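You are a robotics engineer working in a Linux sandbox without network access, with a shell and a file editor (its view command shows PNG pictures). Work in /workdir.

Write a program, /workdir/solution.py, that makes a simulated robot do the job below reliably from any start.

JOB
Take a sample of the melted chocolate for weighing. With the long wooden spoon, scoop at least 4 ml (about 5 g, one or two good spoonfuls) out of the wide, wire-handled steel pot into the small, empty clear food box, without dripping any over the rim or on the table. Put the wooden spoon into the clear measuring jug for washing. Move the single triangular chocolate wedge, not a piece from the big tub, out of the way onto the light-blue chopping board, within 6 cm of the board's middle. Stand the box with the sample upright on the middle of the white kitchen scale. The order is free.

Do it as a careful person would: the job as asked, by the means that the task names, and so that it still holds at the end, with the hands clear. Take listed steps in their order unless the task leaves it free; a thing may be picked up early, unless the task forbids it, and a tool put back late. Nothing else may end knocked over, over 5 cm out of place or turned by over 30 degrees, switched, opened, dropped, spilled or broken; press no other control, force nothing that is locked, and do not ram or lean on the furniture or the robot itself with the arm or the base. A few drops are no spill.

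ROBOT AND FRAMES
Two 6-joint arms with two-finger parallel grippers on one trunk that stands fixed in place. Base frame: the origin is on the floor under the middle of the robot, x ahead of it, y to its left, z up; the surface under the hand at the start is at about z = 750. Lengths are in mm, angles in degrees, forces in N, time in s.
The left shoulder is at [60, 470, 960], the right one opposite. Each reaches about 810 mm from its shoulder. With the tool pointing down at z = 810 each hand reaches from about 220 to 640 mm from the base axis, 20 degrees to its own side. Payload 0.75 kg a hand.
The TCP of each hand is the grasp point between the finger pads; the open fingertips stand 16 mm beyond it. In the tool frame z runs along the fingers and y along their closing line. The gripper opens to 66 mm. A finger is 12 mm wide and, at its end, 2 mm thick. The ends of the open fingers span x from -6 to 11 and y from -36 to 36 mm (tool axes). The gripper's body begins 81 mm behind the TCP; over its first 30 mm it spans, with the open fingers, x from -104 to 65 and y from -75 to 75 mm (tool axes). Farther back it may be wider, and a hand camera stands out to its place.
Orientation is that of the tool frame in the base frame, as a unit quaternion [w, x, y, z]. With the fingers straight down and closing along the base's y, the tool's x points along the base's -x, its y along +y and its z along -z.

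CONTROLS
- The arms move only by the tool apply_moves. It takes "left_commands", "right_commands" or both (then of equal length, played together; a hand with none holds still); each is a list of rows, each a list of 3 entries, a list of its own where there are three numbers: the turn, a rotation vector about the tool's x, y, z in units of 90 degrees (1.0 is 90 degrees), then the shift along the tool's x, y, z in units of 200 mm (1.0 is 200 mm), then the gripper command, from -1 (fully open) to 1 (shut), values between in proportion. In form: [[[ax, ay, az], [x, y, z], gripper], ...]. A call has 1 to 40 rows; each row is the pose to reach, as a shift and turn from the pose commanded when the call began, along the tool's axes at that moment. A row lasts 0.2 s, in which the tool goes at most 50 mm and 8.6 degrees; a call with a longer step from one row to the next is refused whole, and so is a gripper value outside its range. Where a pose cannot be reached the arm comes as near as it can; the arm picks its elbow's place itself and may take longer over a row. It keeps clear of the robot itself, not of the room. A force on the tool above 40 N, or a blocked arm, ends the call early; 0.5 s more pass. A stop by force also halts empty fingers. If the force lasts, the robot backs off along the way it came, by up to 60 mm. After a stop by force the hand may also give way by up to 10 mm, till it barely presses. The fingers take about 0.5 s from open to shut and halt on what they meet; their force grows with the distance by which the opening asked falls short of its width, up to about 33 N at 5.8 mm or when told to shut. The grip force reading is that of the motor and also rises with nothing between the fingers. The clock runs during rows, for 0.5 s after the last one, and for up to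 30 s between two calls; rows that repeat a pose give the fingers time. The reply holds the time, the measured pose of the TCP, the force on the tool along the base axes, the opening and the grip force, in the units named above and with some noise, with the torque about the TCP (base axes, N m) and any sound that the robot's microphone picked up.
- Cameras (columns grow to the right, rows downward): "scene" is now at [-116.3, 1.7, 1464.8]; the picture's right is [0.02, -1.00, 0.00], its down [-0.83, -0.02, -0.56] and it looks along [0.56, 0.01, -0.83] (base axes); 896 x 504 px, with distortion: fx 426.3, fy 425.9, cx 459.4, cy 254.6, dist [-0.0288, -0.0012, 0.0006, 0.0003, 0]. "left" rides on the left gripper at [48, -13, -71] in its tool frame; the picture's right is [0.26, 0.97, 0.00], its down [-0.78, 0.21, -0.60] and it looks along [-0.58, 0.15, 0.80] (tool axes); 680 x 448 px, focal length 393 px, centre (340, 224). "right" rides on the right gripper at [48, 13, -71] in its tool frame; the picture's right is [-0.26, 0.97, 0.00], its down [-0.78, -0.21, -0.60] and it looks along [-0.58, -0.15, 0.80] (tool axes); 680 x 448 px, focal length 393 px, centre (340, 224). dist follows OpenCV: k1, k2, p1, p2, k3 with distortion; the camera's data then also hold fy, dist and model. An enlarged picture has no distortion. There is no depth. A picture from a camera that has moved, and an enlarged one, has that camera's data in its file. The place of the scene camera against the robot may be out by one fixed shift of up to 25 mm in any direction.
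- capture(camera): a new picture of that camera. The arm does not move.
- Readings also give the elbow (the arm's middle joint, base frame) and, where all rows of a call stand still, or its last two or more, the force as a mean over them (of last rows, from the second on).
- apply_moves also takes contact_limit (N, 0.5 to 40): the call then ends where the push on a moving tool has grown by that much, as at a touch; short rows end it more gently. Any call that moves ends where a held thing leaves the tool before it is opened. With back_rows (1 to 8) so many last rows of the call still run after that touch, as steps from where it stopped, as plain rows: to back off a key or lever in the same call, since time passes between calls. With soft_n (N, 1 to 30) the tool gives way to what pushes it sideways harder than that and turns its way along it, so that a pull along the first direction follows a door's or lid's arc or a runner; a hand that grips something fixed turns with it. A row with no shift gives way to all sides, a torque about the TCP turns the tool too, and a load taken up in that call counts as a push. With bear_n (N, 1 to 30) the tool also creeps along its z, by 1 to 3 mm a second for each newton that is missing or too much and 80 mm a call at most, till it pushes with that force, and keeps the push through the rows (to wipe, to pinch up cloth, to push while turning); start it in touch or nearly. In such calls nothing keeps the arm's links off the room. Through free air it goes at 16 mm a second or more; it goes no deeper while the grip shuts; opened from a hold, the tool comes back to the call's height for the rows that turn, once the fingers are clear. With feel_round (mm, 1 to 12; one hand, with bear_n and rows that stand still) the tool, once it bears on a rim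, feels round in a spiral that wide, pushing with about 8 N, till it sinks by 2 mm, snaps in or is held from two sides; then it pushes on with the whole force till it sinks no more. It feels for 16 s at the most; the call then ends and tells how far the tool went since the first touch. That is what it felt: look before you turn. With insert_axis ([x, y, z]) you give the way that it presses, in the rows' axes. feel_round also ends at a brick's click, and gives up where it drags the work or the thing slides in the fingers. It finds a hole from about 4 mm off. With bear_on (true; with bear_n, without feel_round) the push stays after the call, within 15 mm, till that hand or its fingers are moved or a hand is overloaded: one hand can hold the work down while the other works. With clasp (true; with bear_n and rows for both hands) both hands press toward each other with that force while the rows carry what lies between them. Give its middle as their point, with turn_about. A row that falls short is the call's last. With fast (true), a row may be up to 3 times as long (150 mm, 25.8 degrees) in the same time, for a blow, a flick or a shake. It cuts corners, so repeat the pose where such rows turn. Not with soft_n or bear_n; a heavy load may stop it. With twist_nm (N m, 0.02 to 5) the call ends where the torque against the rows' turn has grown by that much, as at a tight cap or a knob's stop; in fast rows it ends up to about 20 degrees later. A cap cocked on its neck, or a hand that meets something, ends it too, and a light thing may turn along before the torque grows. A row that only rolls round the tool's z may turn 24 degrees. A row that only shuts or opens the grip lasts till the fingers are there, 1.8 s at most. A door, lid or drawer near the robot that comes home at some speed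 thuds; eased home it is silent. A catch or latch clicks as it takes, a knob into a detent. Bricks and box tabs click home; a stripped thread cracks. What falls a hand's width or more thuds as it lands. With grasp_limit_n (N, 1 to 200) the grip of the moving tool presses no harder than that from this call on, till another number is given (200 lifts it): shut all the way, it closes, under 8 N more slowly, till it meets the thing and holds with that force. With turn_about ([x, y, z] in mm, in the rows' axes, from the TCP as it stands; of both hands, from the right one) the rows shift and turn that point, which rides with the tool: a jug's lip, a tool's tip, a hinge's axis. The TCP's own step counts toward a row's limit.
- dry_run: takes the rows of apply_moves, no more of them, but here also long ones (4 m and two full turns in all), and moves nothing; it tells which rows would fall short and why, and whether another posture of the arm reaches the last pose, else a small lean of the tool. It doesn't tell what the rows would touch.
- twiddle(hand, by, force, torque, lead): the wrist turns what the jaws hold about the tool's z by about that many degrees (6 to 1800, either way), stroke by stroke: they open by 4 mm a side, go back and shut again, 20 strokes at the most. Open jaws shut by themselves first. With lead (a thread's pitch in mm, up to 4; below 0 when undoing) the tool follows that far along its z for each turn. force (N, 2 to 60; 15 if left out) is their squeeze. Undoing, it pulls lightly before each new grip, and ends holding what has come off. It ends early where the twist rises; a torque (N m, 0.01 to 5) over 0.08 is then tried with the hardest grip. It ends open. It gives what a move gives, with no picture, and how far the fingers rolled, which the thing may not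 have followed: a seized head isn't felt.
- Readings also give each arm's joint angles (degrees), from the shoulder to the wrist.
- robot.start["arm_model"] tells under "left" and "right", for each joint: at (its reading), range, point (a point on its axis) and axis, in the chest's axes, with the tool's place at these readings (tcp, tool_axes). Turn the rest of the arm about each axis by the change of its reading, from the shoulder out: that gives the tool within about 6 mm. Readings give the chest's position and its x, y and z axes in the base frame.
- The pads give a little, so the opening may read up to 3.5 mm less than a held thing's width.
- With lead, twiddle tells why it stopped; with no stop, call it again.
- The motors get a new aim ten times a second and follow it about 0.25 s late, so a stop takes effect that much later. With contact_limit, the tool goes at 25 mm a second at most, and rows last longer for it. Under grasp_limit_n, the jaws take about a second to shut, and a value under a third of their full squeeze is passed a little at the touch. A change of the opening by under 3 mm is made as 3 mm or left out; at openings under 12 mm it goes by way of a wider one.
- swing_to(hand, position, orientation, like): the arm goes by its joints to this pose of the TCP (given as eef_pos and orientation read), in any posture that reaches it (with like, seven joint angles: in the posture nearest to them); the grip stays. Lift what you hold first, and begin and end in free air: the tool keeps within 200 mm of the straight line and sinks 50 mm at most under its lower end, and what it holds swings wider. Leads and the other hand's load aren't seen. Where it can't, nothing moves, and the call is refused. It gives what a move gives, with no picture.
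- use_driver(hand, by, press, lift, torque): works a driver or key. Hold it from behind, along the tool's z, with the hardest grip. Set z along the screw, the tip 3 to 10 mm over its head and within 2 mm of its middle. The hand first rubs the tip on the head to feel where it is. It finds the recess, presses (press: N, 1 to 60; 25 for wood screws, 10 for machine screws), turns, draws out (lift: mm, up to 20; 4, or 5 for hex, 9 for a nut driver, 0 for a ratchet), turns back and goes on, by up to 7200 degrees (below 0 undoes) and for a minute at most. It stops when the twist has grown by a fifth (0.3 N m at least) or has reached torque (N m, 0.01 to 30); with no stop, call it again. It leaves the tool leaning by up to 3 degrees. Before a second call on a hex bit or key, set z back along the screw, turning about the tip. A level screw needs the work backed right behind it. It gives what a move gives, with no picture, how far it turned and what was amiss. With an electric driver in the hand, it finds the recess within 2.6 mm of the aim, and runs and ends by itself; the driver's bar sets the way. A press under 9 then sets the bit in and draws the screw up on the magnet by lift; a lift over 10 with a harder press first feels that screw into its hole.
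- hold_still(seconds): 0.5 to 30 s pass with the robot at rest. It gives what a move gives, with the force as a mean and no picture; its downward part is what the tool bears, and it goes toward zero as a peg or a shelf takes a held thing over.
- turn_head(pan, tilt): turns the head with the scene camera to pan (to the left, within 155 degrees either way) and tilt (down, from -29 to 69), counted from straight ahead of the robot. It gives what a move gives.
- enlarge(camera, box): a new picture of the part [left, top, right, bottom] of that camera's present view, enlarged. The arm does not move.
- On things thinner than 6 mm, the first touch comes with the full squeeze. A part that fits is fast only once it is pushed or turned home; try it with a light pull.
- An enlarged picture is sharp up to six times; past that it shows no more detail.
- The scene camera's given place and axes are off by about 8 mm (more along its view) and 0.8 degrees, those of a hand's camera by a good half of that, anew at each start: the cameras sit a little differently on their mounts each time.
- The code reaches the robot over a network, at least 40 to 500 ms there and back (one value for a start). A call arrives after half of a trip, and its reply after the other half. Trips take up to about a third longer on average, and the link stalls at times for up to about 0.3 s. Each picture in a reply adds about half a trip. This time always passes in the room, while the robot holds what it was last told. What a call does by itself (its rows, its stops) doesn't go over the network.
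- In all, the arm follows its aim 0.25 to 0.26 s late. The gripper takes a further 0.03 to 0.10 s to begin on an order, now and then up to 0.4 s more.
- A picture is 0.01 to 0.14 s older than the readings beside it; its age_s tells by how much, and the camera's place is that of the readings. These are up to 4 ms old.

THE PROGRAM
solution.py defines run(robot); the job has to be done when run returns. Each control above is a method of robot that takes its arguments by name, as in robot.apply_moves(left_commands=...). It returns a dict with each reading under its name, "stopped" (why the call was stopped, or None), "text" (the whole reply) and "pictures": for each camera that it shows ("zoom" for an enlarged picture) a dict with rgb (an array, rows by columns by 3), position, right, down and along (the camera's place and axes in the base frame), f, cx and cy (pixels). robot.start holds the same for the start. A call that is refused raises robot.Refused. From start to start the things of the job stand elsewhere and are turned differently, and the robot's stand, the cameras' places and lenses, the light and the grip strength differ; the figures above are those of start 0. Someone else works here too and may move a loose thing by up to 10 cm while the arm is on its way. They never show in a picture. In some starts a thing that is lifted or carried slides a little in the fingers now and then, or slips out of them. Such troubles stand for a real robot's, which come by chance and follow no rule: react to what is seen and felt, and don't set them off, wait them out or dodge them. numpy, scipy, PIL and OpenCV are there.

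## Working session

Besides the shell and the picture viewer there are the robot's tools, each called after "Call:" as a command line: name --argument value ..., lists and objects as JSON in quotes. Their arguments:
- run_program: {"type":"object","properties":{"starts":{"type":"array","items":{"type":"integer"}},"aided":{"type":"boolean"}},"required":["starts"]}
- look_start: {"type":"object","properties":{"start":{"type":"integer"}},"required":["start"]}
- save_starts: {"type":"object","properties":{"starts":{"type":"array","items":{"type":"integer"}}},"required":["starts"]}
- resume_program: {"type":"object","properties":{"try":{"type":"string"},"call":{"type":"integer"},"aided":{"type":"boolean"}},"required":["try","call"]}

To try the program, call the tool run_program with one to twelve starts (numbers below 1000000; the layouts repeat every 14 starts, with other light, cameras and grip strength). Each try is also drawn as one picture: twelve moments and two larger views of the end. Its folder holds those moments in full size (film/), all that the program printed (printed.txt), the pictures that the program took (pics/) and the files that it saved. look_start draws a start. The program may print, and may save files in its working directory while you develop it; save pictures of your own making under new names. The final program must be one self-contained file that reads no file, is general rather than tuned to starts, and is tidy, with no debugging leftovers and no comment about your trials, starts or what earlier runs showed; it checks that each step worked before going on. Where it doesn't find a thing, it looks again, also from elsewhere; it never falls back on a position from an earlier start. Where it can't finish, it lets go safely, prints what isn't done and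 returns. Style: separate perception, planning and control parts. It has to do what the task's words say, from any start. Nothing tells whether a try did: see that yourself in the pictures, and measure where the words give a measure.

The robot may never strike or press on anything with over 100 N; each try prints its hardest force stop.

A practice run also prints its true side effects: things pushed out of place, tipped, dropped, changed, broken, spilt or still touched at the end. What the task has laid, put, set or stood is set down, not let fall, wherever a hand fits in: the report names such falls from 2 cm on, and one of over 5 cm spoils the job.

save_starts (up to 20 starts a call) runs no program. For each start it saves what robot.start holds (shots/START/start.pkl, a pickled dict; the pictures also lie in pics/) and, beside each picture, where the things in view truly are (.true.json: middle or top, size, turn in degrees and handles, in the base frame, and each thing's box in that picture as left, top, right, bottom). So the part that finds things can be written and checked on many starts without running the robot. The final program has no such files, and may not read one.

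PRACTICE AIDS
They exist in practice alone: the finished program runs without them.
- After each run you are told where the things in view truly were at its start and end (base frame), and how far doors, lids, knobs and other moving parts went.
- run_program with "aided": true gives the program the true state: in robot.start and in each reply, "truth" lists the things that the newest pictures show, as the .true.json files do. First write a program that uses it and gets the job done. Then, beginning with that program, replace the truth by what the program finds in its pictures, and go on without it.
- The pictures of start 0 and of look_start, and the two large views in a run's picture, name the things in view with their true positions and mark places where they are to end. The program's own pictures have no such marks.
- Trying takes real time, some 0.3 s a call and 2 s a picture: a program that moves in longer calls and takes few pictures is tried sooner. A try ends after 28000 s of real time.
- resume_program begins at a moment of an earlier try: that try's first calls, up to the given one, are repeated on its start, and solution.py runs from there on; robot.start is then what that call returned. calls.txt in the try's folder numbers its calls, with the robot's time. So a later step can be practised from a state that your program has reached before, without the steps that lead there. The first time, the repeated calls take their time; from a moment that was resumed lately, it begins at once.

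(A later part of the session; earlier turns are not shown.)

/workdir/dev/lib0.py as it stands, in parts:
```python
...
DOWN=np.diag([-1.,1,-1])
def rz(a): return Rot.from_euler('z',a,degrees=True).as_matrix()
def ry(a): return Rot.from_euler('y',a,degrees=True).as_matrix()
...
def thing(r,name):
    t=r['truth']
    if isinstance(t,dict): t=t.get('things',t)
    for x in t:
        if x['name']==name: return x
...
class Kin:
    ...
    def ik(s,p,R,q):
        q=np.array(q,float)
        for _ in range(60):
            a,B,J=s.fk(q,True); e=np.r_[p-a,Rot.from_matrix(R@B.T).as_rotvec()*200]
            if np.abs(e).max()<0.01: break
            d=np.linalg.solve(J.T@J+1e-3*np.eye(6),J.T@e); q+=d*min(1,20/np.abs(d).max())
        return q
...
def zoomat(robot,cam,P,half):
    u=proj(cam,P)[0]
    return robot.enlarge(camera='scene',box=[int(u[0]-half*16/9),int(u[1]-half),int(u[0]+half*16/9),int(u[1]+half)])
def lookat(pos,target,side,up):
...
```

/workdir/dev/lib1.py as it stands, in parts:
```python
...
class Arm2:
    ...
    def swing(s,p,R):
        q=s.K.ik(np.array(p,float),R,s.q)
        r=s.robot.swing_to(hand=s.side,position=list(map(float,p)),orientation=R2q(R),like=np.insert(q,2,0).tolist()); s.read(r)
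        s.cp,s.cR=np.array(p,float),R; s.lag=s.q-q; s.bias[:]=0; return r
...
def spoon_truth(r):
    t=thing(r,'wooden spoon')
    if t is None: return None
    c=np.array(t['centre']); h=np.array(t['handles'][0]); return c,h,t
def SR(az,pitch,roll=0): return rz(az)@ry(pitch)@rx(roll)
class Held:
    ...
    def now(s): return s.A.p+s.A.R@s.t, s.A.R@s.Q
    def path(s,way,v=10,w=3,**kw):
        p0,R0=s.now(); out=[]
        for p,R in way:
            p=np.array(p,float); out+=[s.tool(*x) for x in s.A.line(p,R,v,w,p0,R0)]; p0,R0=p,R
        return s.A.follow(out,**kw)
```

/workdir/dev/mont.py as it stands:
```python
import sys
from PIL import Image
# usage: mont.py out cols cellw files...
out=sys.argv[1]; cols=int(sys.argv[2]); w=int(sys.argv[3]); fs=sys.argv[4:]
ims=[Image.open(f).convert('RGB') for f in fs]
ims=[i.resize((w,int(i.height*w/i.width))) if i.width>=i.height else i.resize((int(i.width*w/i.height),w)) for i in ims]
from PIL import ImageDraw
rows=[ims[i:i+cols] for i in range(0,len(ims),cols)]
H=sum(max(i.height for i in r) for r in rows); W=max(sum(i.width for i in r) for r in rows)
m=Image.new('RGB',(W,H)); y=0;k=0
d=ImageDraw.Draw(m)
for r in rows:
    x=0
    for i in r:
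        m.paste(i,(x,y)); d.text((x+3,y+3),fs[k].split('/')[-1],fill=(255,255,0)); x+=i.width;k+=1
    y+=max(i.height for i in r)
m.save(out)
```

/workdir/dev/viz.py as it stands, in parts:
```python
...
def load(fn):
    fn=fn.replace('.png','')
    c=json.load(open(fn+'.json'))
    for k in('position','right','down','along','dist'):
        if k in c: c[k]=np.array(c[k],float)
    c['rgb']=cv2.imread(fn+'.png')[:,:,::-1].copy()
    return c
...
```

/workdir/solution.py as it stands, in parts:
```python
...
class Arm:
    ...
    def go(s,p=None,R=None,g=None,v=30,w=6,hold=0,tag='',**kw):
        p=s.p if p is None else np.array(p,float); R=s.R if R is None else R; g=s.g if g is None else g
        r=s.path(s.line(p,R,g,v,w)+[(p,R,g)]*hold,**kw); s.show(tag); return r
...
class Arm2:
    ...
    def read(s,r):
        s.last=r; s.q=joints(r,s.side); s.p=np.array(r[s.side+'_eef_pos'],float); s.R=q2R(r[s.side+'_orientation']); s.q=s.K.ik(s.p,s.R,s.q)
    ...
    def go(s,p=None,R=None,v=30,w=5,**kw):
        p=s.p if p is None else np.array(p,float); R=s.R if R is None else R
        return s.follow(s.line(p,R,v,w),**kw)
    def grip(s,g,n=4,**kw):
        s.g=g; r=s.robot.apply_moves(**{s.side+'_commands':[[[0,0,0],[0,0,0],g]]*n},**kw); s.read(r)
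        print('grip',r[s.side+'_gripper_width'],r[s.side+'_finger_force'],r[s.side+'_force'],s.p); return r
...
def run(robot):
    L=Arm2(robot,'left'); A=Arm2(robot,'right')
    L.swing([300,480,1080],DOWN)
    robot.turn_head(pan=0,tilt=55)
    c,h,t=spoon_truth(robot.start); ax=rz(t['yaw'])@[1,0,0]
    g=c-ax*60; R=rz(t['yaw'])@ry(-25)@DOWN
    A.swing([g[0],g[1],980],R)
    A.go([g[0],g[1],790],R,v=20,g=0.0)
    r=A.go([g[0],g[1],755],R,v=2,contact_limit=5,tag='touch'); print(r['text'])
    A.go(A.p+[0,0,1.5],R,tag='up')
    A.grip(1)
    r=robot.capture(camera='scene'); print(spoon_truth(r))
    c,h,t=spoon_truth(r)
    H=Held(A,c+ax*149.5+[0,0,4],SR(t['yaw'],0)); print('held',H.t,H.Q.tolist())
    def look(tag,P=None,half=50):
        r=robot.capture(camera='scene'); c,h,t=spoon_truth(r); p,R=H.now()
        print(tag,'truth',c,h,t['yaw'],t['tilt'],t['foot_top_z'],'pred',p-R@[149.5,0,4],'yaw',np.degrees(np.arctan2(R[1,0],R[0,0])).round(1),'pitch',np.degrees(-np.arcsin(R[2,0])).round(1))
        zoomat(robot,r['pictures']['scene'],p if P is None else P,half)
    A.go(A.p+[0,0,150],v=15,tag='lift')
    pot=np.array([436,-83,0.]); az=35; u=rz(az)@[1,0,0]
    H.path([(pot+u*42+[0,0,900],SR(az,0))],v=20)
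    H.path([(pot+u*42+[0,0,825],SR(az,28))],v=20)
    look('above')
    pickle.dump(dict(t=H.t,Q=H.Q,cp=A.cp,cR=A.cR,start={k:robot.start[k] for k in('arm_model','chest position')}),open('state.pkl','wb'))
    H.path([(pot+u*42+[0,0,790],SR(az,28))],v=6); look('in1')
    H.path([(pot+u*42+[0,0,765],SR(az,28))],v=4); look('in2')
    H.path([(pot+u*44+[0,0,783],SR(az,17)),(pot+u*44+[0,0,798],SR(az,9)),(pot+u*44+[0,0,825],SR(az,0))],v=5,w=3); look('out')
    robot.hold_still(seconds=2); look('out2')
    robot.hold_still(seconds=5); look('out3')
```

Call:
run_program --starts '[0]' --aided true

```text
start 0: the program ran to its end; ended at 42 s after 28 calls; force stops 0; side effects: none; picture: runs/008_start0/film.png
truly, at the start (base frame, mm): wooden spoon middle [370.0, -230.0, 758.0], turned 0.0 degrees; melting pot middle [399.0, -84.0, 784.0], turned -91.0 degrees; food box middle [350.0, 72.0, 780.0], turned 175.0 degrees; measuring jug middle [366.0, -355.0, 822.0], turned 0.0 degrees; chocolate wedge middle [381.0, 243.0, 779.0], turned -90.0 degrees; chopping board top [607.0, 163.0, 758.0], turned -93.0 degrees; kitchen scale pan top [378.0, 250.0, 768.0], turned -90.0 degrees; kitchen scale tare button middle [274.0, 195.0, 769.0], slid to -0.0 (shut 0.0, open 2.0); kitchen scale middle [360.0, 250.0, 759.0], turned -90.0 degrees
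truly, at the end (base frame, mm): wooden spoon middle [370.0, -230.0, 758.0], turned 0.0 degrees; melting pot middle [399.0, -84.0, 784.0], turned -91.0 degrees; food box middle [350.0, 72.0, 780.0], turned 175.0 degrees; measuring jug middle [366.0, -355.0, 822.0], turned 0.0 degrees; chocolate wedge middle [381.0, 243.0, 779.0], turned -90.0 degrees; chopping board top [607.0, 163.0, 758.0], turned -93.0 degrees; kitchen scale pan top [378.0, 250.0, 768.0], turned -90.0 degrees; label strip middle [602.0, -312.0, 751.0], its own corners [[550.0, -281.0, 750.0], [554.0, -349.0, 750.0], [654.0, -343.0, 750.0], [650.0, -276.0, 750.0]], 100% lying open; kitchen scale tare button middle [274.0, 195.0, 769.0], slid to -0.0 (shut 0.0, open 2.0); kitchen scale middle [360.0, 250.0, 759.0], turned -90.0 degrees; foil wrapper middle [668.0, -77.0, 751.0], its own corners [[619.0, -69.0, 751.0], [647.0, -122.0, 751.0], [717.0, -85.0, 750.0], [689.0, -32.0, 751.0]], 100% lying open; foil wrapper middle [671.0, -83.0, 751.0], its own corners [[621.0, -87.0, 751.0], [660.0, -132.0, 751.0], [721.0, -80.0, 751.0], [681.0, -34.0, 751.0]], 100% lying open; foil wrapper middle [674.0, -85.0, 751.0], its own corners [[624.0, -83.0, 751.0], [658.0, -132.0, 751.0], [724.0, -88.0, 751.0], [690.0, -38.0, 751.0]], 100% lying open; label sheet middle [703.0, -116.0, 750.0], its own corners [[501.0, 28.0, 750.0], [507.0, -269.0, 751.0], [905.0, -260.0, 750.0], [899.0, 36.0, 750.0]], 100% lying open; filled mould middle [589.0, 475.0, 753.0], turned 2.0 degrees
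truly, parts that move: kitchen scale tare button slides from 0 (shut) to 2 (open) mm: -0 at the start, -0 to -0 on the way, -0 at the end; cartridge lever slides from 0 (shut) to 34 (open) mm: 34 at the start, 34 to 34 on the way, 34 at the end
] rot [ 0.7 -0.7  0.1] F [7.4, 9.8, -9.0] w 33.0 0.0 q [ 55.6  15.8 134.3 -56.8  24.7 107. ] bias [ 0.  -0.4  0.1 -0.4  0.   0.4] []
grip 0.0 25.4 [6.4, 9.4, -9.3] [ 308.9 -228.6  792. ]
(array([ 370., -230.,  758.]), array([ 310., -230.,  756.]), {'name': 'wooden spoon', 'centre': [370.0, -230.0, 758.0], 'size': [299.0, 48.0, 16.0], 'yaw': 0.0, 'tilt': 0, 'foot_top_z': [750.0, 766.0], 'handles': [[310.0, -230.0, 756.0]]})
held [-176.6   -4.8  118.5] [[-0.9005377526337884, -0.005733362653179537, -0.4347400195909881], [-0.013757671471123282, 0.9997880974751613, 0.015312956040221497], [0.4345601023529176, 0.01977090538352358, -0.9004258041301]]
lift right t 15.4 des [ 308.9 -228.6  942. ] err [0.  0.9 4.9] rot [ 0.8 -0.2  0.2] F [0.1, 2.9, -9.2] w 0.0 25.4 q [ 55.6  -7.5 125.1 -27.1  48.7  70.6] bias [ 0.  -0.8  0.  -0.2 -0.   0.2] []
 right t 18.6 des [ 297.1 -178.6  930. ] err [0.  1.2 3.5] rot [ 0.6 -0.2  0.2] F [-7.9, -9.3, 0.4] w 0.0 26.4 q [ 54.8  -5.2 125.5 -12.5  35.   27.7] bias [-0.  -1.   0.   0.  -0.1 -0.1] []
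 right t 21.4 des [ 328.8 -156.3  950.4] err [0.1 1.  0.5] rot [0.2 0.2 0.3] F [-10.4, -10.1, -2.4] w 0.0 25.7 q [48.6 14.5 91.9  2.  75.5 12.4] bias [-0.  -0.9 -0.1  0.2  0.  -0.3] []
above truth [ 370. -230.  758.] [ 310. -230.  756.] 0.0 0 [750.0, 766.0] pred [ 360.5 -134.3  892.1] yaw 35.5 pitch 28.1
 right t 24.1 des [ 328.8 -156.3  915.4] err [ 0.8 -0.7 -0.3] rot [-0.1 -0.1 -0.1] F [-0.2, 1.0, 6.0] w 0.0 26.0 q [48.5 16.6 96.1  1.7 69.2 12.7] bias [-0.  -0.9 -0.1  0.2 -0.  -0.3] []
in1 truth [ 370. -230.  758.] [ 310. -230.  756.] 0.0 0 [750.0, 766.0] pred [ 361.7 -136.5  856.4] yaw 34.8 pitch 28.0
 right t 27.1 des [ 328.8 -156.3  890.4] err [-1.6  0.7 -1.6] rot [-0.3  0.2  0.2] F [1.2, 0.0, 6.4] w 0.0 26.4 q [48.9 18.8 98.2  1.8 65.2 12.5] bias [-0.  -0.8 -0.1  0.2  0.1 -0.3] []
in2 truth [ 370. -230.  758.] [ 310. -230.  756.] 0.0 0 [750.0, 766.0] pred [ 358.8 -135.1  829.9] yaw 35.2 pitch 28.3
 right t 31.4 des [ 298.7 -177.4  855. ] err [-0.7  0.2 -0.2] rot [0.  0.1 0.5] F [9.0, 10.0, -5.6] w 0.0 25.8 q [ 54.6   5.4 131.3 -21.1  19.8  37. ] bias [-0.1 -0.8 -0.1  0.6 -0.  -0.9] []
out truth [ 370. -230.  758.] [ 310. -230.  756.] 0.0 0 [750.0, 766.0] pred [ 348.5 -142.8  820.7] yaw 35.5 pitch 0.1
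out2 truth [ 370. -230.  758.] [ 310. -230.  756.] 0.0 0 [750.0, 766.0] pred [ 348.5 -142.8  820.7] yaw 35.5 pitch 0.1
out3 truth [ 370. -230.  758.] [ 310. -230.  756.] 0.0 0 [750.0, 766.0] pred [ 348.5 -142.8  820.7] yaw 35.5 pitch 0.1
```

```bash
cd /workdir; head -32 runs/008_start0/printed.txt | cut -c1-330
```

```text
 right t 8.2 des [ 310. -230.  790.] err [-1.8 -2.1 -0.9] rot [-0.1  0.  -0.1] F [2.3, 1.9, 5.9] w 33.0 0.0 q [ 55.5  16.3 134.1 -55.3  25.1 105.5] bias [ 0.  -0.   0.2 -0.3 -0.   0.4] []
STOP stopped in row 3 (right hand): the force on the tool changed by as much as was asked; the commanded pose now lies on the row's line, as far along as the tool got []
touch right t 9.6 des [ 310. -230.  755.] err [-3.  -3.1 30.5] rot [-0.4  0.4 -0.3] F [0.1, -1.8, -2.5] w 33.0 0.1 q [ 55.6  16.9 134.1 -55.3  25.  105.8] bias [ 0.  -0.   0.2 -0.3 -0.   0.4] []
time_s: 9.6
left_eef_pos: [301.9, 479.2, 1074.1]
left_orientation: [-0.012, 0.0, 1.0, -0.001]
left_force: [-0.5, -1.5, -0.5]
left_wrist_torque: [0.04, -0.19, -0.03]
left_gripper_width: 66.0
left_finger_force: 0.1
left_joint angles: [-2.2, -21.2, 0.0, 108.8, 0.1, 93.9, -2.2]
left_elbow: [6.9, 467.9, 1260.8]
right_eef_pos: [307.0, -233.1, 785.5]
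right_orientation: [0.213, 0.002, 0.977, -0.004]
right_force: [0.1, -1.8, -2.5]
right_wrist_torque: [0.28, 0.05, 0.16]
right_gripper_width: 33.0
right_finger_force: 0.1
right_joint angles: [55.5, 16.9, 0.0, 134.2, -55.4, 25.0, 105.8]
right_elbow: [142.0, -350.9, 1230.2]
right joints allow a turn about the tool's z of: [70.0, -150.0]
chest position: [0.2, -0.1, 960.0]
chest axes: [[1.0, 0.0, 0.0], [0.0, 1.0, 0.0], [0.0, 0.0, 1.0]]
head pan, tilt: [0.1, 55.1]
stopped in row 3 (right hand): the force on the tool changed by as much as was asked; the commanded pose now lies on the row's line, as far along as the tool got
up right t 10.5 des [ 307.  -233.1  787. ] err [2.4 3.5 5.1] rot [ 0.7 -0.7  0.1] F [7.4, 9.8, -9.0] w 33.0 0.0 q [ 55.6  15.8 134.3 -56.8  24.7 107. ] bias [ 0.  -0.4  0.1 -0.4  0.   0.4] []
grip 0.0 25.4 [6.4, 9.4, -9.3] [ 308.9 -228.6  792. ]
(array([ 370., -230.,  758.]), array([ 310., -230.,  756.]), {'name': 'wooden spoon', 'centre': [370.0, -230.0, 758.0], 'size': [299.0, 48.0, 16.0], 'yaw': 0.0, 'tilt': 0, 'foot_top_z': [750.0, 766.0], 'handles': [[310.0, -230.0, 756.0]]})
held [-176.6   -4.8  118.5] [[-0.9005377526337884, -0.005733362653179537, -0.4347400195909881], [-0.013757671471123282, 0.9997880974751613, 0.015312956040221497], [0.4345601023529176, 0.01977090538352358, -0.9004258041301]]
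lift right t 15.4 des [ 308.9 -228.6  942. ] err [0.  0.9 4.9] rot [ 0.8 -0.2  0.2] F [0.1, 2.9, -9.2] w 0.0 25.4 q [ 55.6  -7.5 125.1 -27.1  48.7  70.6] bias [ 0.  -0.8  0.  -0.2 -0.   0.2] []
 right t 18.6 des [ 297.1 -178.6  930. ] err [0.  1.2 3.5] rot [ 0.6 -0.2  0.2] F [-7.9, -9.3, 0.4] w 0.0 26.4 q [ 54.8  -5.2 125.5 -12.5  35.   27.7] bias [-0.  -1.   0.   0.  -0.1 -0.1] []
 right t 21.4 des [ 328.8 -156.3  950.4] err [0.1 1.  0.5] rot [0.2 0.2 0.3] F [-10.4, -10.1, -2.4] w 0.0 25.7 q [48.6 14.5 91.9  2.  75.5 12.4] bias [-0.  -0.9 -0.1  0.2  0.  -0.3] []
```

```bash
cd /workdir; python3 - <<'EOF'
s=open('solution.py').read()
s=s.replace("""    r=A.go([g[0],g[1],755],R,v=2,contact_limit=5,tag='touch'); print(r['text'])
    A.go(A.p+[0,0,1.5],R,tag='up')
    A.grip(1)
""","""    A.go([g[0]-4,g[1],780],R,v=4)
    for k in range(2):
        p0=A.p.copy()
        r=A.grip(0.0,n=8,bear_n=3); print(r['text'].split('head pan')[1]); A.cp=A.cp+A.p-p0
    A.grip(1)
""")
open('solution.py','w').write(s)
EOF
```

```text
(no output)
```

Call:
run_program --starts '[0]' --aided true

```text
start 0: the program ran to its end; ended at 46 s after 29 calls; force stops 0; side effects: spilled 8 ml or g; wooden spoon is still touched; something was spilt; picture: runs/009_start0/film.png
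truly, at the start (base frame, mm): wooden spoon middle [370.0, -230.0, 758.0], turned 0.0 degrees; melting pot middle [399.0, -84.0, 784.0], turned -91.0 degrees; food box middle [350.0, 72.0, 780.0], turned 175.0 degrees; measuring jug middle [366.0, -355.0, 822.0], turned 0.0 degrees; chocolate wedge middle [381.0, 243.0, 779.0], turned -90.0 degrees; chopping board top [607.0, 163.0, 758.0], turned -93.0 degrees; kitchen scale pan top [378.0, 250.0, 768.0], turned -90.0 degrees; kitchen scale tare button middle [274.0, 195.0, 769.0], slid to -0.0 (shut 0.0, open 2.0); kitchen scale middle [360.0, 250.0, 759.0], turned -90.0 degrees
truly, at the end (base frame, mm): wooden spoon middle [351.0, -132.0, 820.0], turned 35.0 degrees; melting pot middle [412.0, -77.0, 784.0], turned -89.0 degrees; food box middle [350.0, 72.0, 780.0], turned 175.0 degrees; measuring jug middle [366.0, -355.0, 822.0], turned 0.0 degrees; chocolate wedge middle [381.0, 243.0, 779.0], turned -90.0 degrees; chopping board top [607.0, 163.0, 758.0], turned -93.0 degrees; kitchen scale pan top [378.0, 250.0, 768.0], turned -90.0 degrees; label strip middle [602.0, -312.0, 751.0], its own corners [[550.0, -281.0, 750.0], [554.0, -349.0, 750.0], [654.0, -343.0, 750.0], [650.0, -276.0, 750.0]], 100% lying open; kitchen scale tare button middle [274.0, 195.0, 769.0], slid to -0.0 (shut 0.0, open 2.0); kitchen scale middle [360.0, 250.0, 759.0], turned -90.0 degrees; foil wrapper middle [668.0, -77.0, 751.0], its own corners [[619.0, -69.0, 751.0], [647.0, -122.0, 751.0], [717.0, -85.0, 750.0], [689.0, -32.0, 751.0]], 100% lying open; foil wrapper middle [671.0, -83.0, 751.0], its own corners [[621.0, -87.0, 751.0], [660.0, -132.0, 751.0], [721.0, -80.0, 751.0], [681.0, -34.0, 751.0]], 100% lying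 open; foil wrapper middle [674.0, -85.0, 751.0], its own corners [[624.0, -83.0, 751.0], [658.0, -132.0, 751.0], [724.0, -88.0, 751.0], [690.0, -38.0, 751.0]], 100% lying open; label sheet middle [703.0, -116.0, 750.0], its own corners [[501.0, 28.0, 750.0], [507.0, -269.0, 751.0], [905.0, -260.0, 750.0], [899.0, 36.0, 750.0]], 100% lying open; filled mould middle [589.0, 475.0, 753.0], turned 2.0 degrees
truly, parts that move: kitchen scale tare button slides from 0 (shut) to 2 (open) mm: -0 at the start, -0 to -0 on the way, -0 at the end
, tilt: [0.0, 55.1]
grip 33.3 0.7 [-5.2, -3.9, 6.9] [ 306.5 -230.9  769.6]
, tilt: [0.0, 55.1]
grip 11.1 33.0 [-2.7, -2.2, 4.4] [ 307.5 -230.5  770. ]
(array([ 371., -225.,  758.]), array([ 311., -225.,  757.]), {'name': 'wooden spoon', 'centre': [371.0, -225.0, 758.0], 'size': [299.0, 48.0, 16.0], 'yaw': 1.0, 'tilt': 2, 'foot_top_z': [749.0, 767.0], 'handles': [[311.0, -225.0, 757.0]]})
held [-189.6    3.7   97.5] [[-0.9057907492873741, 0.005177763738723274, -0.4236936502569786], [0.008558026812214247, 0.9999449205390796, -0.006075859212919152], [0.42363885407561286, -0.009129438688098785, -0.9057851702621]]
lift right t 19.0 des [ 307.5 -230.5  920. ] err [3.1 2.1 1.7] rot [-0.3  0.1 -0.3] F [2.2, 2.0, -10.4] w 11.1 32.7 q [ 55.7  -3.5 125.8 -28.7  47.2  73.1] bias [ 0.   0.2 -0.3  0.3  0.2 -0.3] []
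 right t 22.2 des [ 296.9 -182.6  908. ] err [ 3.3 -0.4  2.2] rot [ 0.3 -0.1 -0.5] F [-7.8, -8.3, 0.8] w 11.1 33.1 q [ 54.8  -2.4 127.2 -16.6  32.5  32.9] bias [-0.2  0.2 -0.5  0.4  0.2 -0.4] []
 right t 24.9 des [ 320.4 -166.1  932.1] err [-0.  -1.1 -0.7] rot [-0.   0.1  0.1] F [-9.7, -10.3, -3.1] w 11.1 33.0 q [49.2 13.8 96.9  0.3 72.4 14.2] bias [-0.3  0.1 -0.4  0.5  0.2 -0.5] []
above truth [ 371. -131.  883.] [ 326. -159.  911.] 33.0 30 [802.0, 965.0] pred [ 360.6 -136.7  890.9] yaw 35.1 pitch 28.1
 right t 27.7 des [ 320.4 -166.1  897.1] err [-0.8 -1.3 -1. ] rot [-0.7  0.3  0.1] F [1.5, -0.6, 5.7] w 11.4 33.1 q [49.4 16.7 99.9  0.  67.  14.6] bias [-0.3  0.3 -0.5  0.5  0.5 -0.5] []
in1 truth [ 369. -132.  846.] [ 325. -160.  875.] 32.0 31 [761.0, 931.0] pred [ 359.7 -137.4  855.1] yaw 34.9 pitch 28.6
 right t 30.4 des [ 320.4 -166.1  872.1] err [-0.5  0.   1.5] rot [-0.2  0.  -0.1] F [-1.3, -0.4, 9.9] w 11.7 33.1 q [ 49.4  18.7 101.8   0.1  62.8  14.7] bias [-0.3  0.2 -0.6  0.5  0.7 -0.5] []
in2 truth [ 372. -129.  831.] [ 325. -158.  855.] 33.0 26 [759.0, 903.0] pred [ 360.3 -135.9  833. ] yaw 34.8 pitch 28.2
 right t 34.6 des [ 298.5 -181.4  833. ] err [-1.8  0.8 -1. ] rot [-0.1  0.3  0.5] F [7.2, 9.8, -5.8] w 11.1 33.1 q [ 55.3   9.1 132.  -29.2  17.8  46.5] bias [-0.2  0.3 -0.6  1.   0.7 -1.1] []
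out truth [ 352. -131.  820.] [ 303. -165.  823.] 35.0 6 [797.0, 842.0] pred [ 347.4 -142.3  819.6] yaw 35.5 pitch 0.3
out2 truth [ 352. -132.  820.] [ 303. -165.  824.] 35.0 6 [797.0, 842.0] pred [ 347.4 -142.3  819.6] yaw 35.5 pitch 0.3
out3 truth [ 351. -132.  820.] [ 302. -165.  824.] 35.0 6 [797.0, 843.0] pred [ 347.4 -142.3  819.6] yaw 35.5 pitch 0.3
```

```bash
cd /workdir; d=runs/009_start0; head -5 $d/printed.txt | cut -c1-330; cat $d/calls.txt | tr '\n' ';'; python3 dev/mont.py pics/a.png 3 640 $d/pics/*zoom.png
```

```text
 right t 8.0 des [ 310. -230.  790.] err [-2.7 -1.7  0. ] rot [ 0.2  0.5 -0.2] F [1.3, 2.6, 5.9] w 33.0 0.0 q [ 55.4  16.  134.1 -53.8  24.9 104.1] bias [ 0.  -0.2  0.2  0.5 -0.1 -0.3] []
 right t 9.3 des [ 306. -230.  780.] err [-0.4  0.  -0.9] rot [-0.  -0.1  0.2] F [-0.3, -1.4, 6.6] w 33.0 0.1 q [ 56.2  18.3 134.3 -59.3  24.1 110.2] bias [ 0.  -0.1  0.2  0.2 -0.2 -0.1] []
grip 33.0 0.1 [-5.4, -5.5, 6.5] [ 305.5 -230.4  770.8]
, tilt: [0.0, 55.1]
grip 33.3 0.7 [-5.2, -3.9, 6.9] [ 306.5 -230.9  769.6]
1 2.1 s swing_to;2 3.3 s turn_head;3 5.4 s swing_to;4 8.0 s apply_moves;5 9.3 s apply_moves;6 11.7 s apply_moves;7 14.1 s apply_moves;8 15.8 s apply_moves;9 16.1 s capture;10 19.0 s apply_moves;11 22.2 s apply_moves;12 24.9 s apply_moves;13 25.2 s capture;14 25.6 s enlarge;15 27.7 s apply_moves;16 27.9 s capture;17 28.3 s enlarge;18 30.4 s apply_moves;19 30.7 s capture;20 31.1 s enlarge;21 34.6 s apply_moves;22 34.8 s capture;23 35.2 s enlarge;24 38.1 s hold_still;25 38.4 s capture;26 38.8 s enlarge;27 44.7 s hold_still;28 44.9 s capture;29 45.3 s enlarge;
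```

View /workdir/pics/a.png

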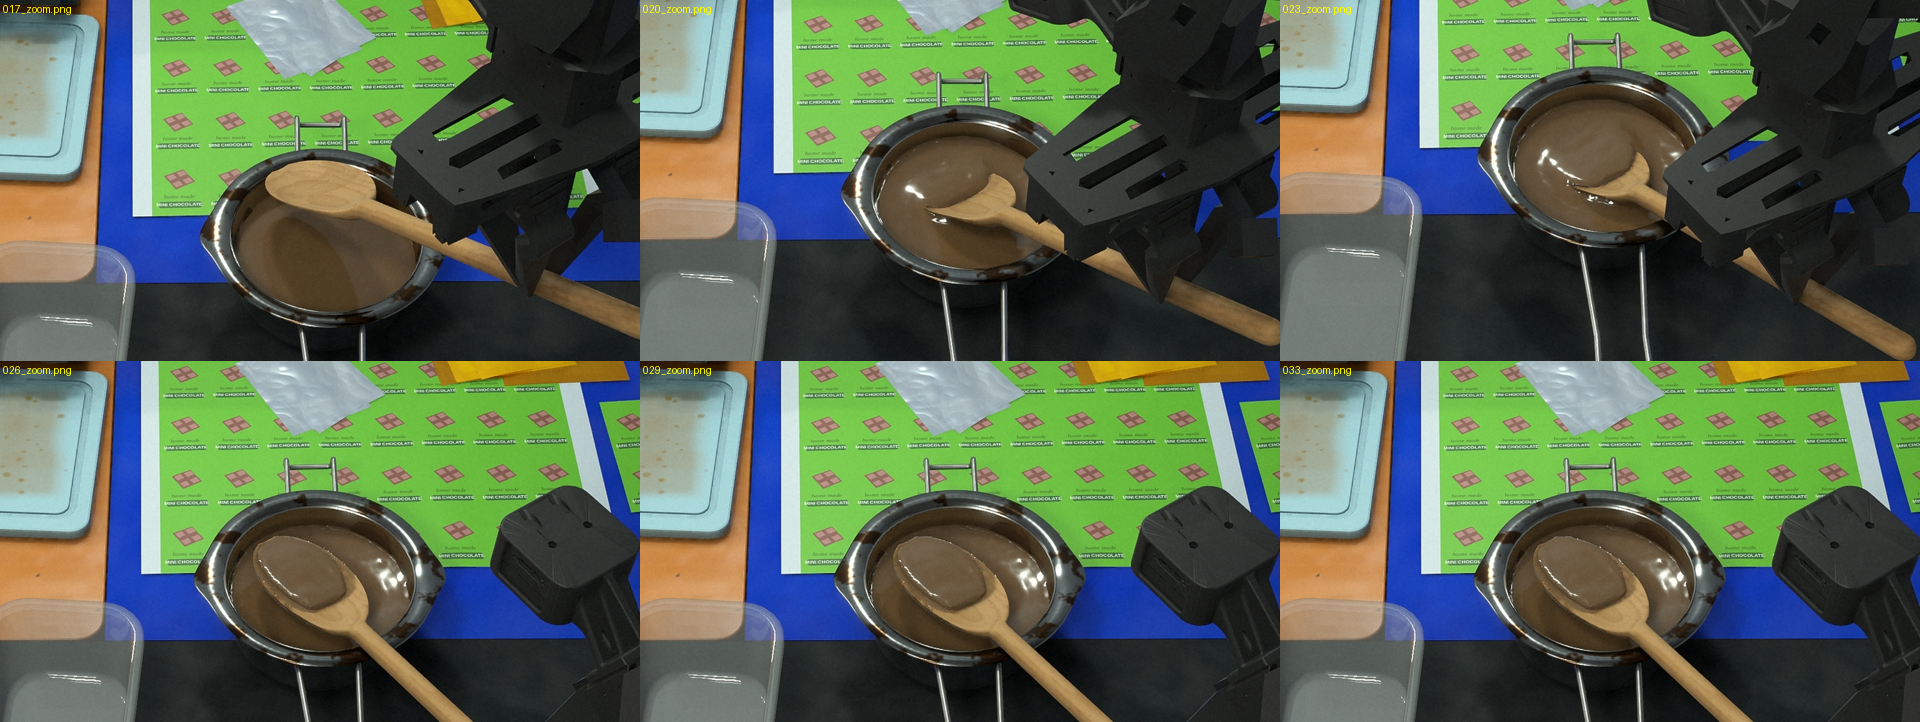

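```bash
cd /workdir; python3 - <<'EOF'
import pickle
s=pickle.load(open('runs/009_start0/state.pkl','rb'))
body='''
class M: start=%r
def run(robot):
    print(robot.start.keys())
    A=Arm2(robot,'right',M); A.g=1
    H=Held(A,A.p,A.R); H.t=np.array(%r); H.Q=np.array(%r)
    def look(tag,P=None,half=50):
        r=robot.capture(camera='scene'); c,h,t=spoon_truth(r); p,R=H.now()
        print(tag,'truth',c,h,t['yaw'],t['tilt'],t['foot_top_z'],'pred',p-R@[149.5,0,4],'yaw',np.degrees(np.arctan2(R[1,0],R[0,0])).round(1),'pitch',np.degrees(-np.arcsin(R[2,0])).round(1))
        zoomat(robot,r['pictures']['scene'],p if P is None else P,half)
    p,R=H.now(); az=45
    B=np.array([350,72,0.]); u=rz(az)@[1,0,0]
    H.path([(p+[0,0,30],SR(35,-5))],v=8)
    H.path([(B+u*30+[0,0,855],SR(az,-5))],v=15); look('over',B+[0,-40,800],70)
    H.path([(B+u*15+[0,0,820],SR(az,30))],v=10,w=5); look('30',B+[0,0,800])
    robot.hold_still(seconds=4); look('30b',B+[0,0,800])
    H.path([(B+u*5+[0,0,800],SR(az,55))],v=10,w=5); look('55',B+[0,0,800])
    robot.hold_still(seconds=4); look('55b',B+[0,0,800])
    robot.hold_still(seconds=10); look('55c',B+[0,0,800])
    robot.hold_still(seconds=20); look('55d',B+[0,0,800])
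    H.path([(B+u*15+[0,0,830],SR(az,30)),(B+u*15+[0,0,850],SR(az,0))],v=10,w=5); look('back',B+[0,0,800])
    H.path([(B+u*15+[0,-100,880],SR(az,0))],v=10,w=5); look('back',B+[0,-30,800],60)
'''%(s['start'],s['t'].tolist(),s['Q'].tolist())
open('solution.py','w').write(open('dev/lib0.py').read()+open('dev/lib1.py').read()+body)
EOF
```

```text
(no output)
```

Call:
resume_program --try "009_start0" --call 27 --aided true

```text
start 0: the program ran to its end; ended at 108 s after 28 calls; force stops 0; side effects: wooden spoon is still touched; picture: runs/010_start0/film.png
truly, at the start (base frame, mm): wooden spoon middle [370.0, -230.0, 758.0], turned 0.0 degrees; melting pot middle [399.0, -84.0, 784.0], turned -91.0 degrees; food box middle [350.0, 72.0, 780.0], turned 175.0 degrees; measuring jug middle [366.0, -355.0, 822.0], turned 0.0 degrees; chocolate wedge middle [381.0, 243.0, 779.0], turned -90.0 degrees; chopping board top [607.0, 163.0, 758.0], turned -93.0 degrees; kitchen scale pan top [378.0, 250.0, 768.0], turned -90.0 degrees; kitchen scale tare button middle [274.0, 195.0, 769.0], slid to -0.0 (shut 0.0, open 2.0); kitchen scale middle [360.0, 250.0, 759.0], turned -90.0 degrees
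truly, at the end (base frame, mm): wooden spoon middle [258.0, -112.0, 861.0], turned 44.0 degrees; melting pot middle [412.0, -77.0, 784.0], turned -89.0 degrees; food box middle [340.0, 52.0, 780.0], turned -166.0 degrees; measuring jug middle [366.0, -355.0, 822.0], turned 0.0 degrees; chocolate wedge middle [381.0, 243.0, 779.0], turned -90.0 degrees; chopping board top [607.0, 163.0, 758.0], turned -93.0 degrees; kitchen scale pan top [378.0, 250.0, 768.0], turned -90.0 degrees; kitchen scale tare button middle [274.0, 195.0, 769.0], slid to -0.0 (shut 0.0, open 2.0); kitchen scale middle [360.0, 250.0, 759.0], turned -90.0 degrees; filled mould middle [589.0, 475.0, 753.0], turned 2.0 degrees; label strip middle [602.0, -312.0, 751.0], its own corners [[550.0, -281.0, 750.0], [554.0, -349.0, 750.0], [654.0, -343.0, 750.0], [650.0, -276.0, 750.0]], 100% lying open
truly, parts that move: kitchen scale tare button slides from 0 (shut) to 2 (open) mm: -0 at the start, -0 to -0 on the way, -0 at the end
r_width', 'left_finger_force', 'left_joint angles', 'left_elbow', 'right_eef_pos', 'right_orientation', 'right_force', 'right_mean force', 'right_wrist_torque', 'right_gripper_width', 'right_finger_force', 'right_joint angles', 'right_elbow', 'chest position', 'chest axes', 'head pan, tilt', 'truth', 'pictures', 'arm_model'])
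 right t 46.2 des [ 295.  -179.2  843.1] err [-0.5  3.7  9.2] rot [ 1.7 -0.7  0.3] F [9.0, 10.2, -7.3] w 11.1 32.8 q [ 57.3   5.1 135.3 -48.6  14.7  67.4] bias [ 0.1 -0.8  0.1 -0.3 -0.3  0.3] []
 right t 49.4 des [221.9 -58.6 844.4] err [1.9 2.6 7.9] rot [ 0.8 -0.7 -0.3] F [-2.4, -14.0, 1.0] w 11.1 33.3 q [ 75.4  15.8 118.3 -41.1  24.2  65.9] bias [ 0.1 -1.1 -0.1 -0.6 -0.   0.7] []
over truth [268.   3. 832.] [226. -38. 841.] 45.0 10 [797.0, 867.0] pred [268.4  -9.4 847. ] yaw 44.7 pitch -6.0
 right t 52.6 des [234.2 -46.3 933.5] err [-2.8  1.4  4.9] rot [ 1.1 -0.3  0.7] F [-7.2, -14.7, -2.2] w 11.1 33.0 q [67.4 24.7 78.8  1.6 80.2 21.6] bias [ 0.3 -1.6  0.2 -0.5 -0.4  0.5] []
30 truth [268.  -2. 878.] [236. -33. 917.] 44.0 42 [772.0, 985.0] pred [264.6  -7.8 897.1] yaw 46.0 pitch 29.0
30b truth [269.  -2. 879.] [236. -33. 917.] 44.0 42 [771.0, 986.0] pred [264.6  -7.8 897.1] yaw 46.0 pitch 29.0
 right t 60.9 des [273.   -7.5 979.1] err [-12.3 -31.   -7. ] rot [ 1.5 -0.7  1.4] F [-0.1, 0.5, 3.5] w 11.1 32.4 q [ 62.   50.8  30.8   9.  125.6  19. ] bias [ 0.2 -2.2  0.7 -0.3 -1.   0.1] []
55 truth [278. -14. 893.] [258. -33. 946.] 43.0 64 [755.0, 1031.0] pred [278.5 -16.4 913.9] yaw 47.2 pitch 53.4
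55b truth [278. -16. 890.] [257. -34. 943.] 43.0 64 [751.0, 1029.0] pred [278.5 -16.4 913.9] yaw 47.2 pitch 53.4
55c truth [278. -16. 888.] [258. -34. 941.] 43.0 64 [749.0, 1027.0] pred [278.5 -16.4 913.9] yaw 47.2 pitch 53.4
55d truth [278. -16. 887.] [258. -34. 940.] 43.0 64 [749.0, 1026.0] pred [278.5 -16.4 913.9] yaw 47.2 pitch 53.4
 right t 103.4 des [211.2 -69.3 858. ] err [ 1.5 -1.7 -4.9] rot [-1.2 -0.4 -1. ] F [1.6, 2.3, 3.5] w 11.1 32.9 q [ 75.5  14.7 117.2 -28.   30.7  53.7] bias [ 0.4 -1.7  0.5 -1.  -0.4  1.1] []
back truth [259. -14. 829.] [217. -54. 840.] 44.0 14 [786.0, 871.0] pred [257.2 -25.8 840.5] yaw 44.0 pitch 0.5
 right t 107.1 des [ 211.2 -169.3  888. ] err [0.3 0.3 0.7] rot [ 0.1 -0.2 -0.3] F [2.8, 12.9, -6.3] w 11.1 33.3 q [ 69.8  -5.5 136.  -23.3  28.6  44. ] bias [ 0.4 -1.7  0.5 -1.3 -0.3  1.5] []
back truth [ 258. -112.  861.] [ 216. -152.  876.] 44.0 16 [812.0, 910.0] pred [ 255.5 -123.   876.9] yaw 44.7 pitch -0.2
```

```bash
cd /workdir; d=runs/010_start0; python3 dev/mont.py pics/a.png 3 640 $(ls $d/pics/*zoom.png | tail -9)
```

```text
(no output)
```

View /workdir/pics/a.png

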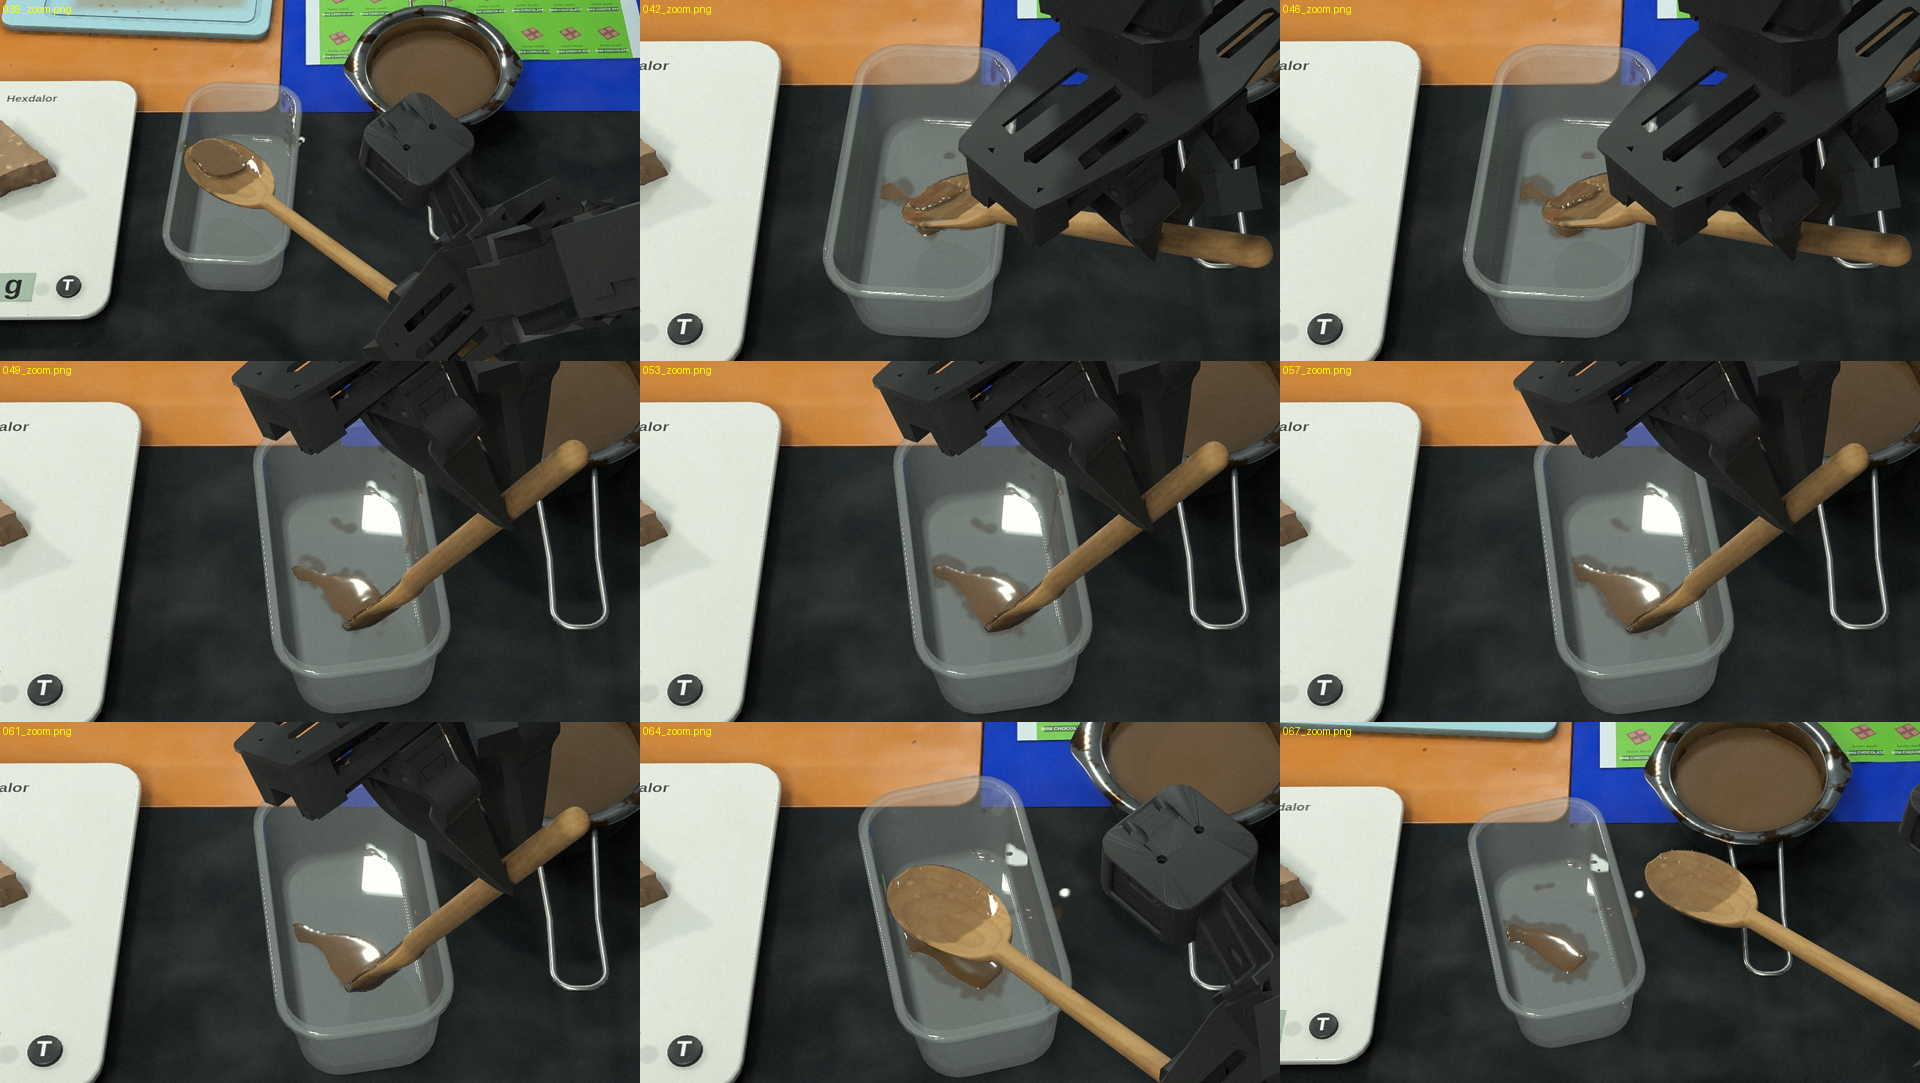

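```bash
cd /workdir; cat dev/lib0.py dev/lib1.py > solution.py; cat >> solution.py <<'EOF'
def run(robot):
    L=Arm2(robot,'left'); A=Arm2(robot,'right'); data=[]
    T0=robot.start
    pt=thing(T0,'melting pot'); pot=np.array(pt['centre'])+rz(pt['yaw'])@[0,37,0]; pot[2]=0
    L.swing([300,480,1080],DOWN)
    cpos=np.array([215,270,965.]); p,R=lookat(cpos,pot+[-30,30,830],'left',[0,0,1]); print('left',p,R[:,2],L.K.ik(p,R,L.q))
    L.swing(p+[0,0,60],R); L.go(p,R)
    robot.turn_head(pan=0,tilt=55)
    c,h,t=spoon_truth(T0); ax=rz(t['yaw'])@[1,0,0]
    g=c-ax*45; R=rz(t['yaw'])@ry(-20)@DOWN
    A.swing([g[0],g[1],980],R)
    A.go([g[0],g[1],830],R,v=20,g=0.0)
    r=robot.capture(camera='right'); c,h,t=spoon_truth(r); ax=rz(t['yaw'])@[1,0,0]; g=c-ax*45;  R=rz(t['yaw'])@ry(-20)@DOWN
    A.go([g[0]-4,g[1],779],R,v=8)
    for k in range(3):
        p0=A.p.copy()
        r=A.grip(0.0,n=8,bear_n=3); A.cp=A.cp+A.p-p0
        if p0[2]-A.p[2]<2: break
    A.grip(1)
    r=robot.capture(camera='scene'); cam=r['pictures']['scene']
    c,h,t=spoon_truth(r)
    H=Held(A,c+ax*149.5+[0,0,4],SR(t['yaw'],0))
    def look(tag,pics=True):
        r=robot.capture(camera='right'); P={'right':r['pictures']['right']}
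        p,R=H.now()
        if pics:
            r=zoomat(robot,cam,p-R@[110,0,0],75); P['zoom']=r['pictures']['zoom']
            r=robot.capture(camera='left'); P['left']=r['pictures']['left']
        if spoon_truth(r) is None: r=robot.capture(camera='scene')
        c,h,t=spoon_truth(r)
        print(tag,'dc',c-(p-R@[149.5,0,4]),'dyaw %.1f'%(t['yaw']-np.degrees(np.arctan2(R[1,0],R[0,0]))),'pitch %.1f'%np.degrees(-np.arcsin(R[2,0])),'true %.1f'%np.degrees(np.arcsin((h[2]-c[2]+2)/59.7)),t['tilt'],t['foot_top_z'],'w',A.last['right_gripper_width'])
        data.append(dict(tag=tag,pics=P,truth=r['truth'],p=A.p,R=A.R,q=A.q,t=H.t,Q=H.Q,Lp=L.p,LR=L.R))
    look('table',False)
    A.go(A.p+[0,0,170],v=15,tag='lift'); look('lift',False)
    az=45; u=rz(az)@[1,0,0]; B=np.array(thing(T0,'food box')['centre'])*[1,1,0]
    H.path([(pot+u*35+[0,0,930],SR(az,0))],v=20); look('high',False)
    for rep in range(2):
        for z,pit in((865,0),(855,10),(845,20),(835,30),(845,20),(855,10),(865,0),(875,-8)):
            H.path([(pot+u*35+[0,0,z],SR(az,pit))],v=10); look('pot%d'%pit,rep==0 and pit in(0,30))
        H.path([(B+u*35+[0,0,875],SR(az,0))],v=15); look('box',rep==0)
        H.path([(B+u*20+[0,0,860],SR(az,30,-40 if rep else 40))],v=15); look('roll',False)
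        H.path([(B+u*20+[0,0,860],SR(az,30,-80 if rep else 80))],v=15); look('roll',True)
        H.path([(B+u*35+[0,0,875],SR(az,0))],v=15); look('box',False)
    pickle.dump(data,open('data.pkl','wb'))
EOF
```

```text
(no output)
```

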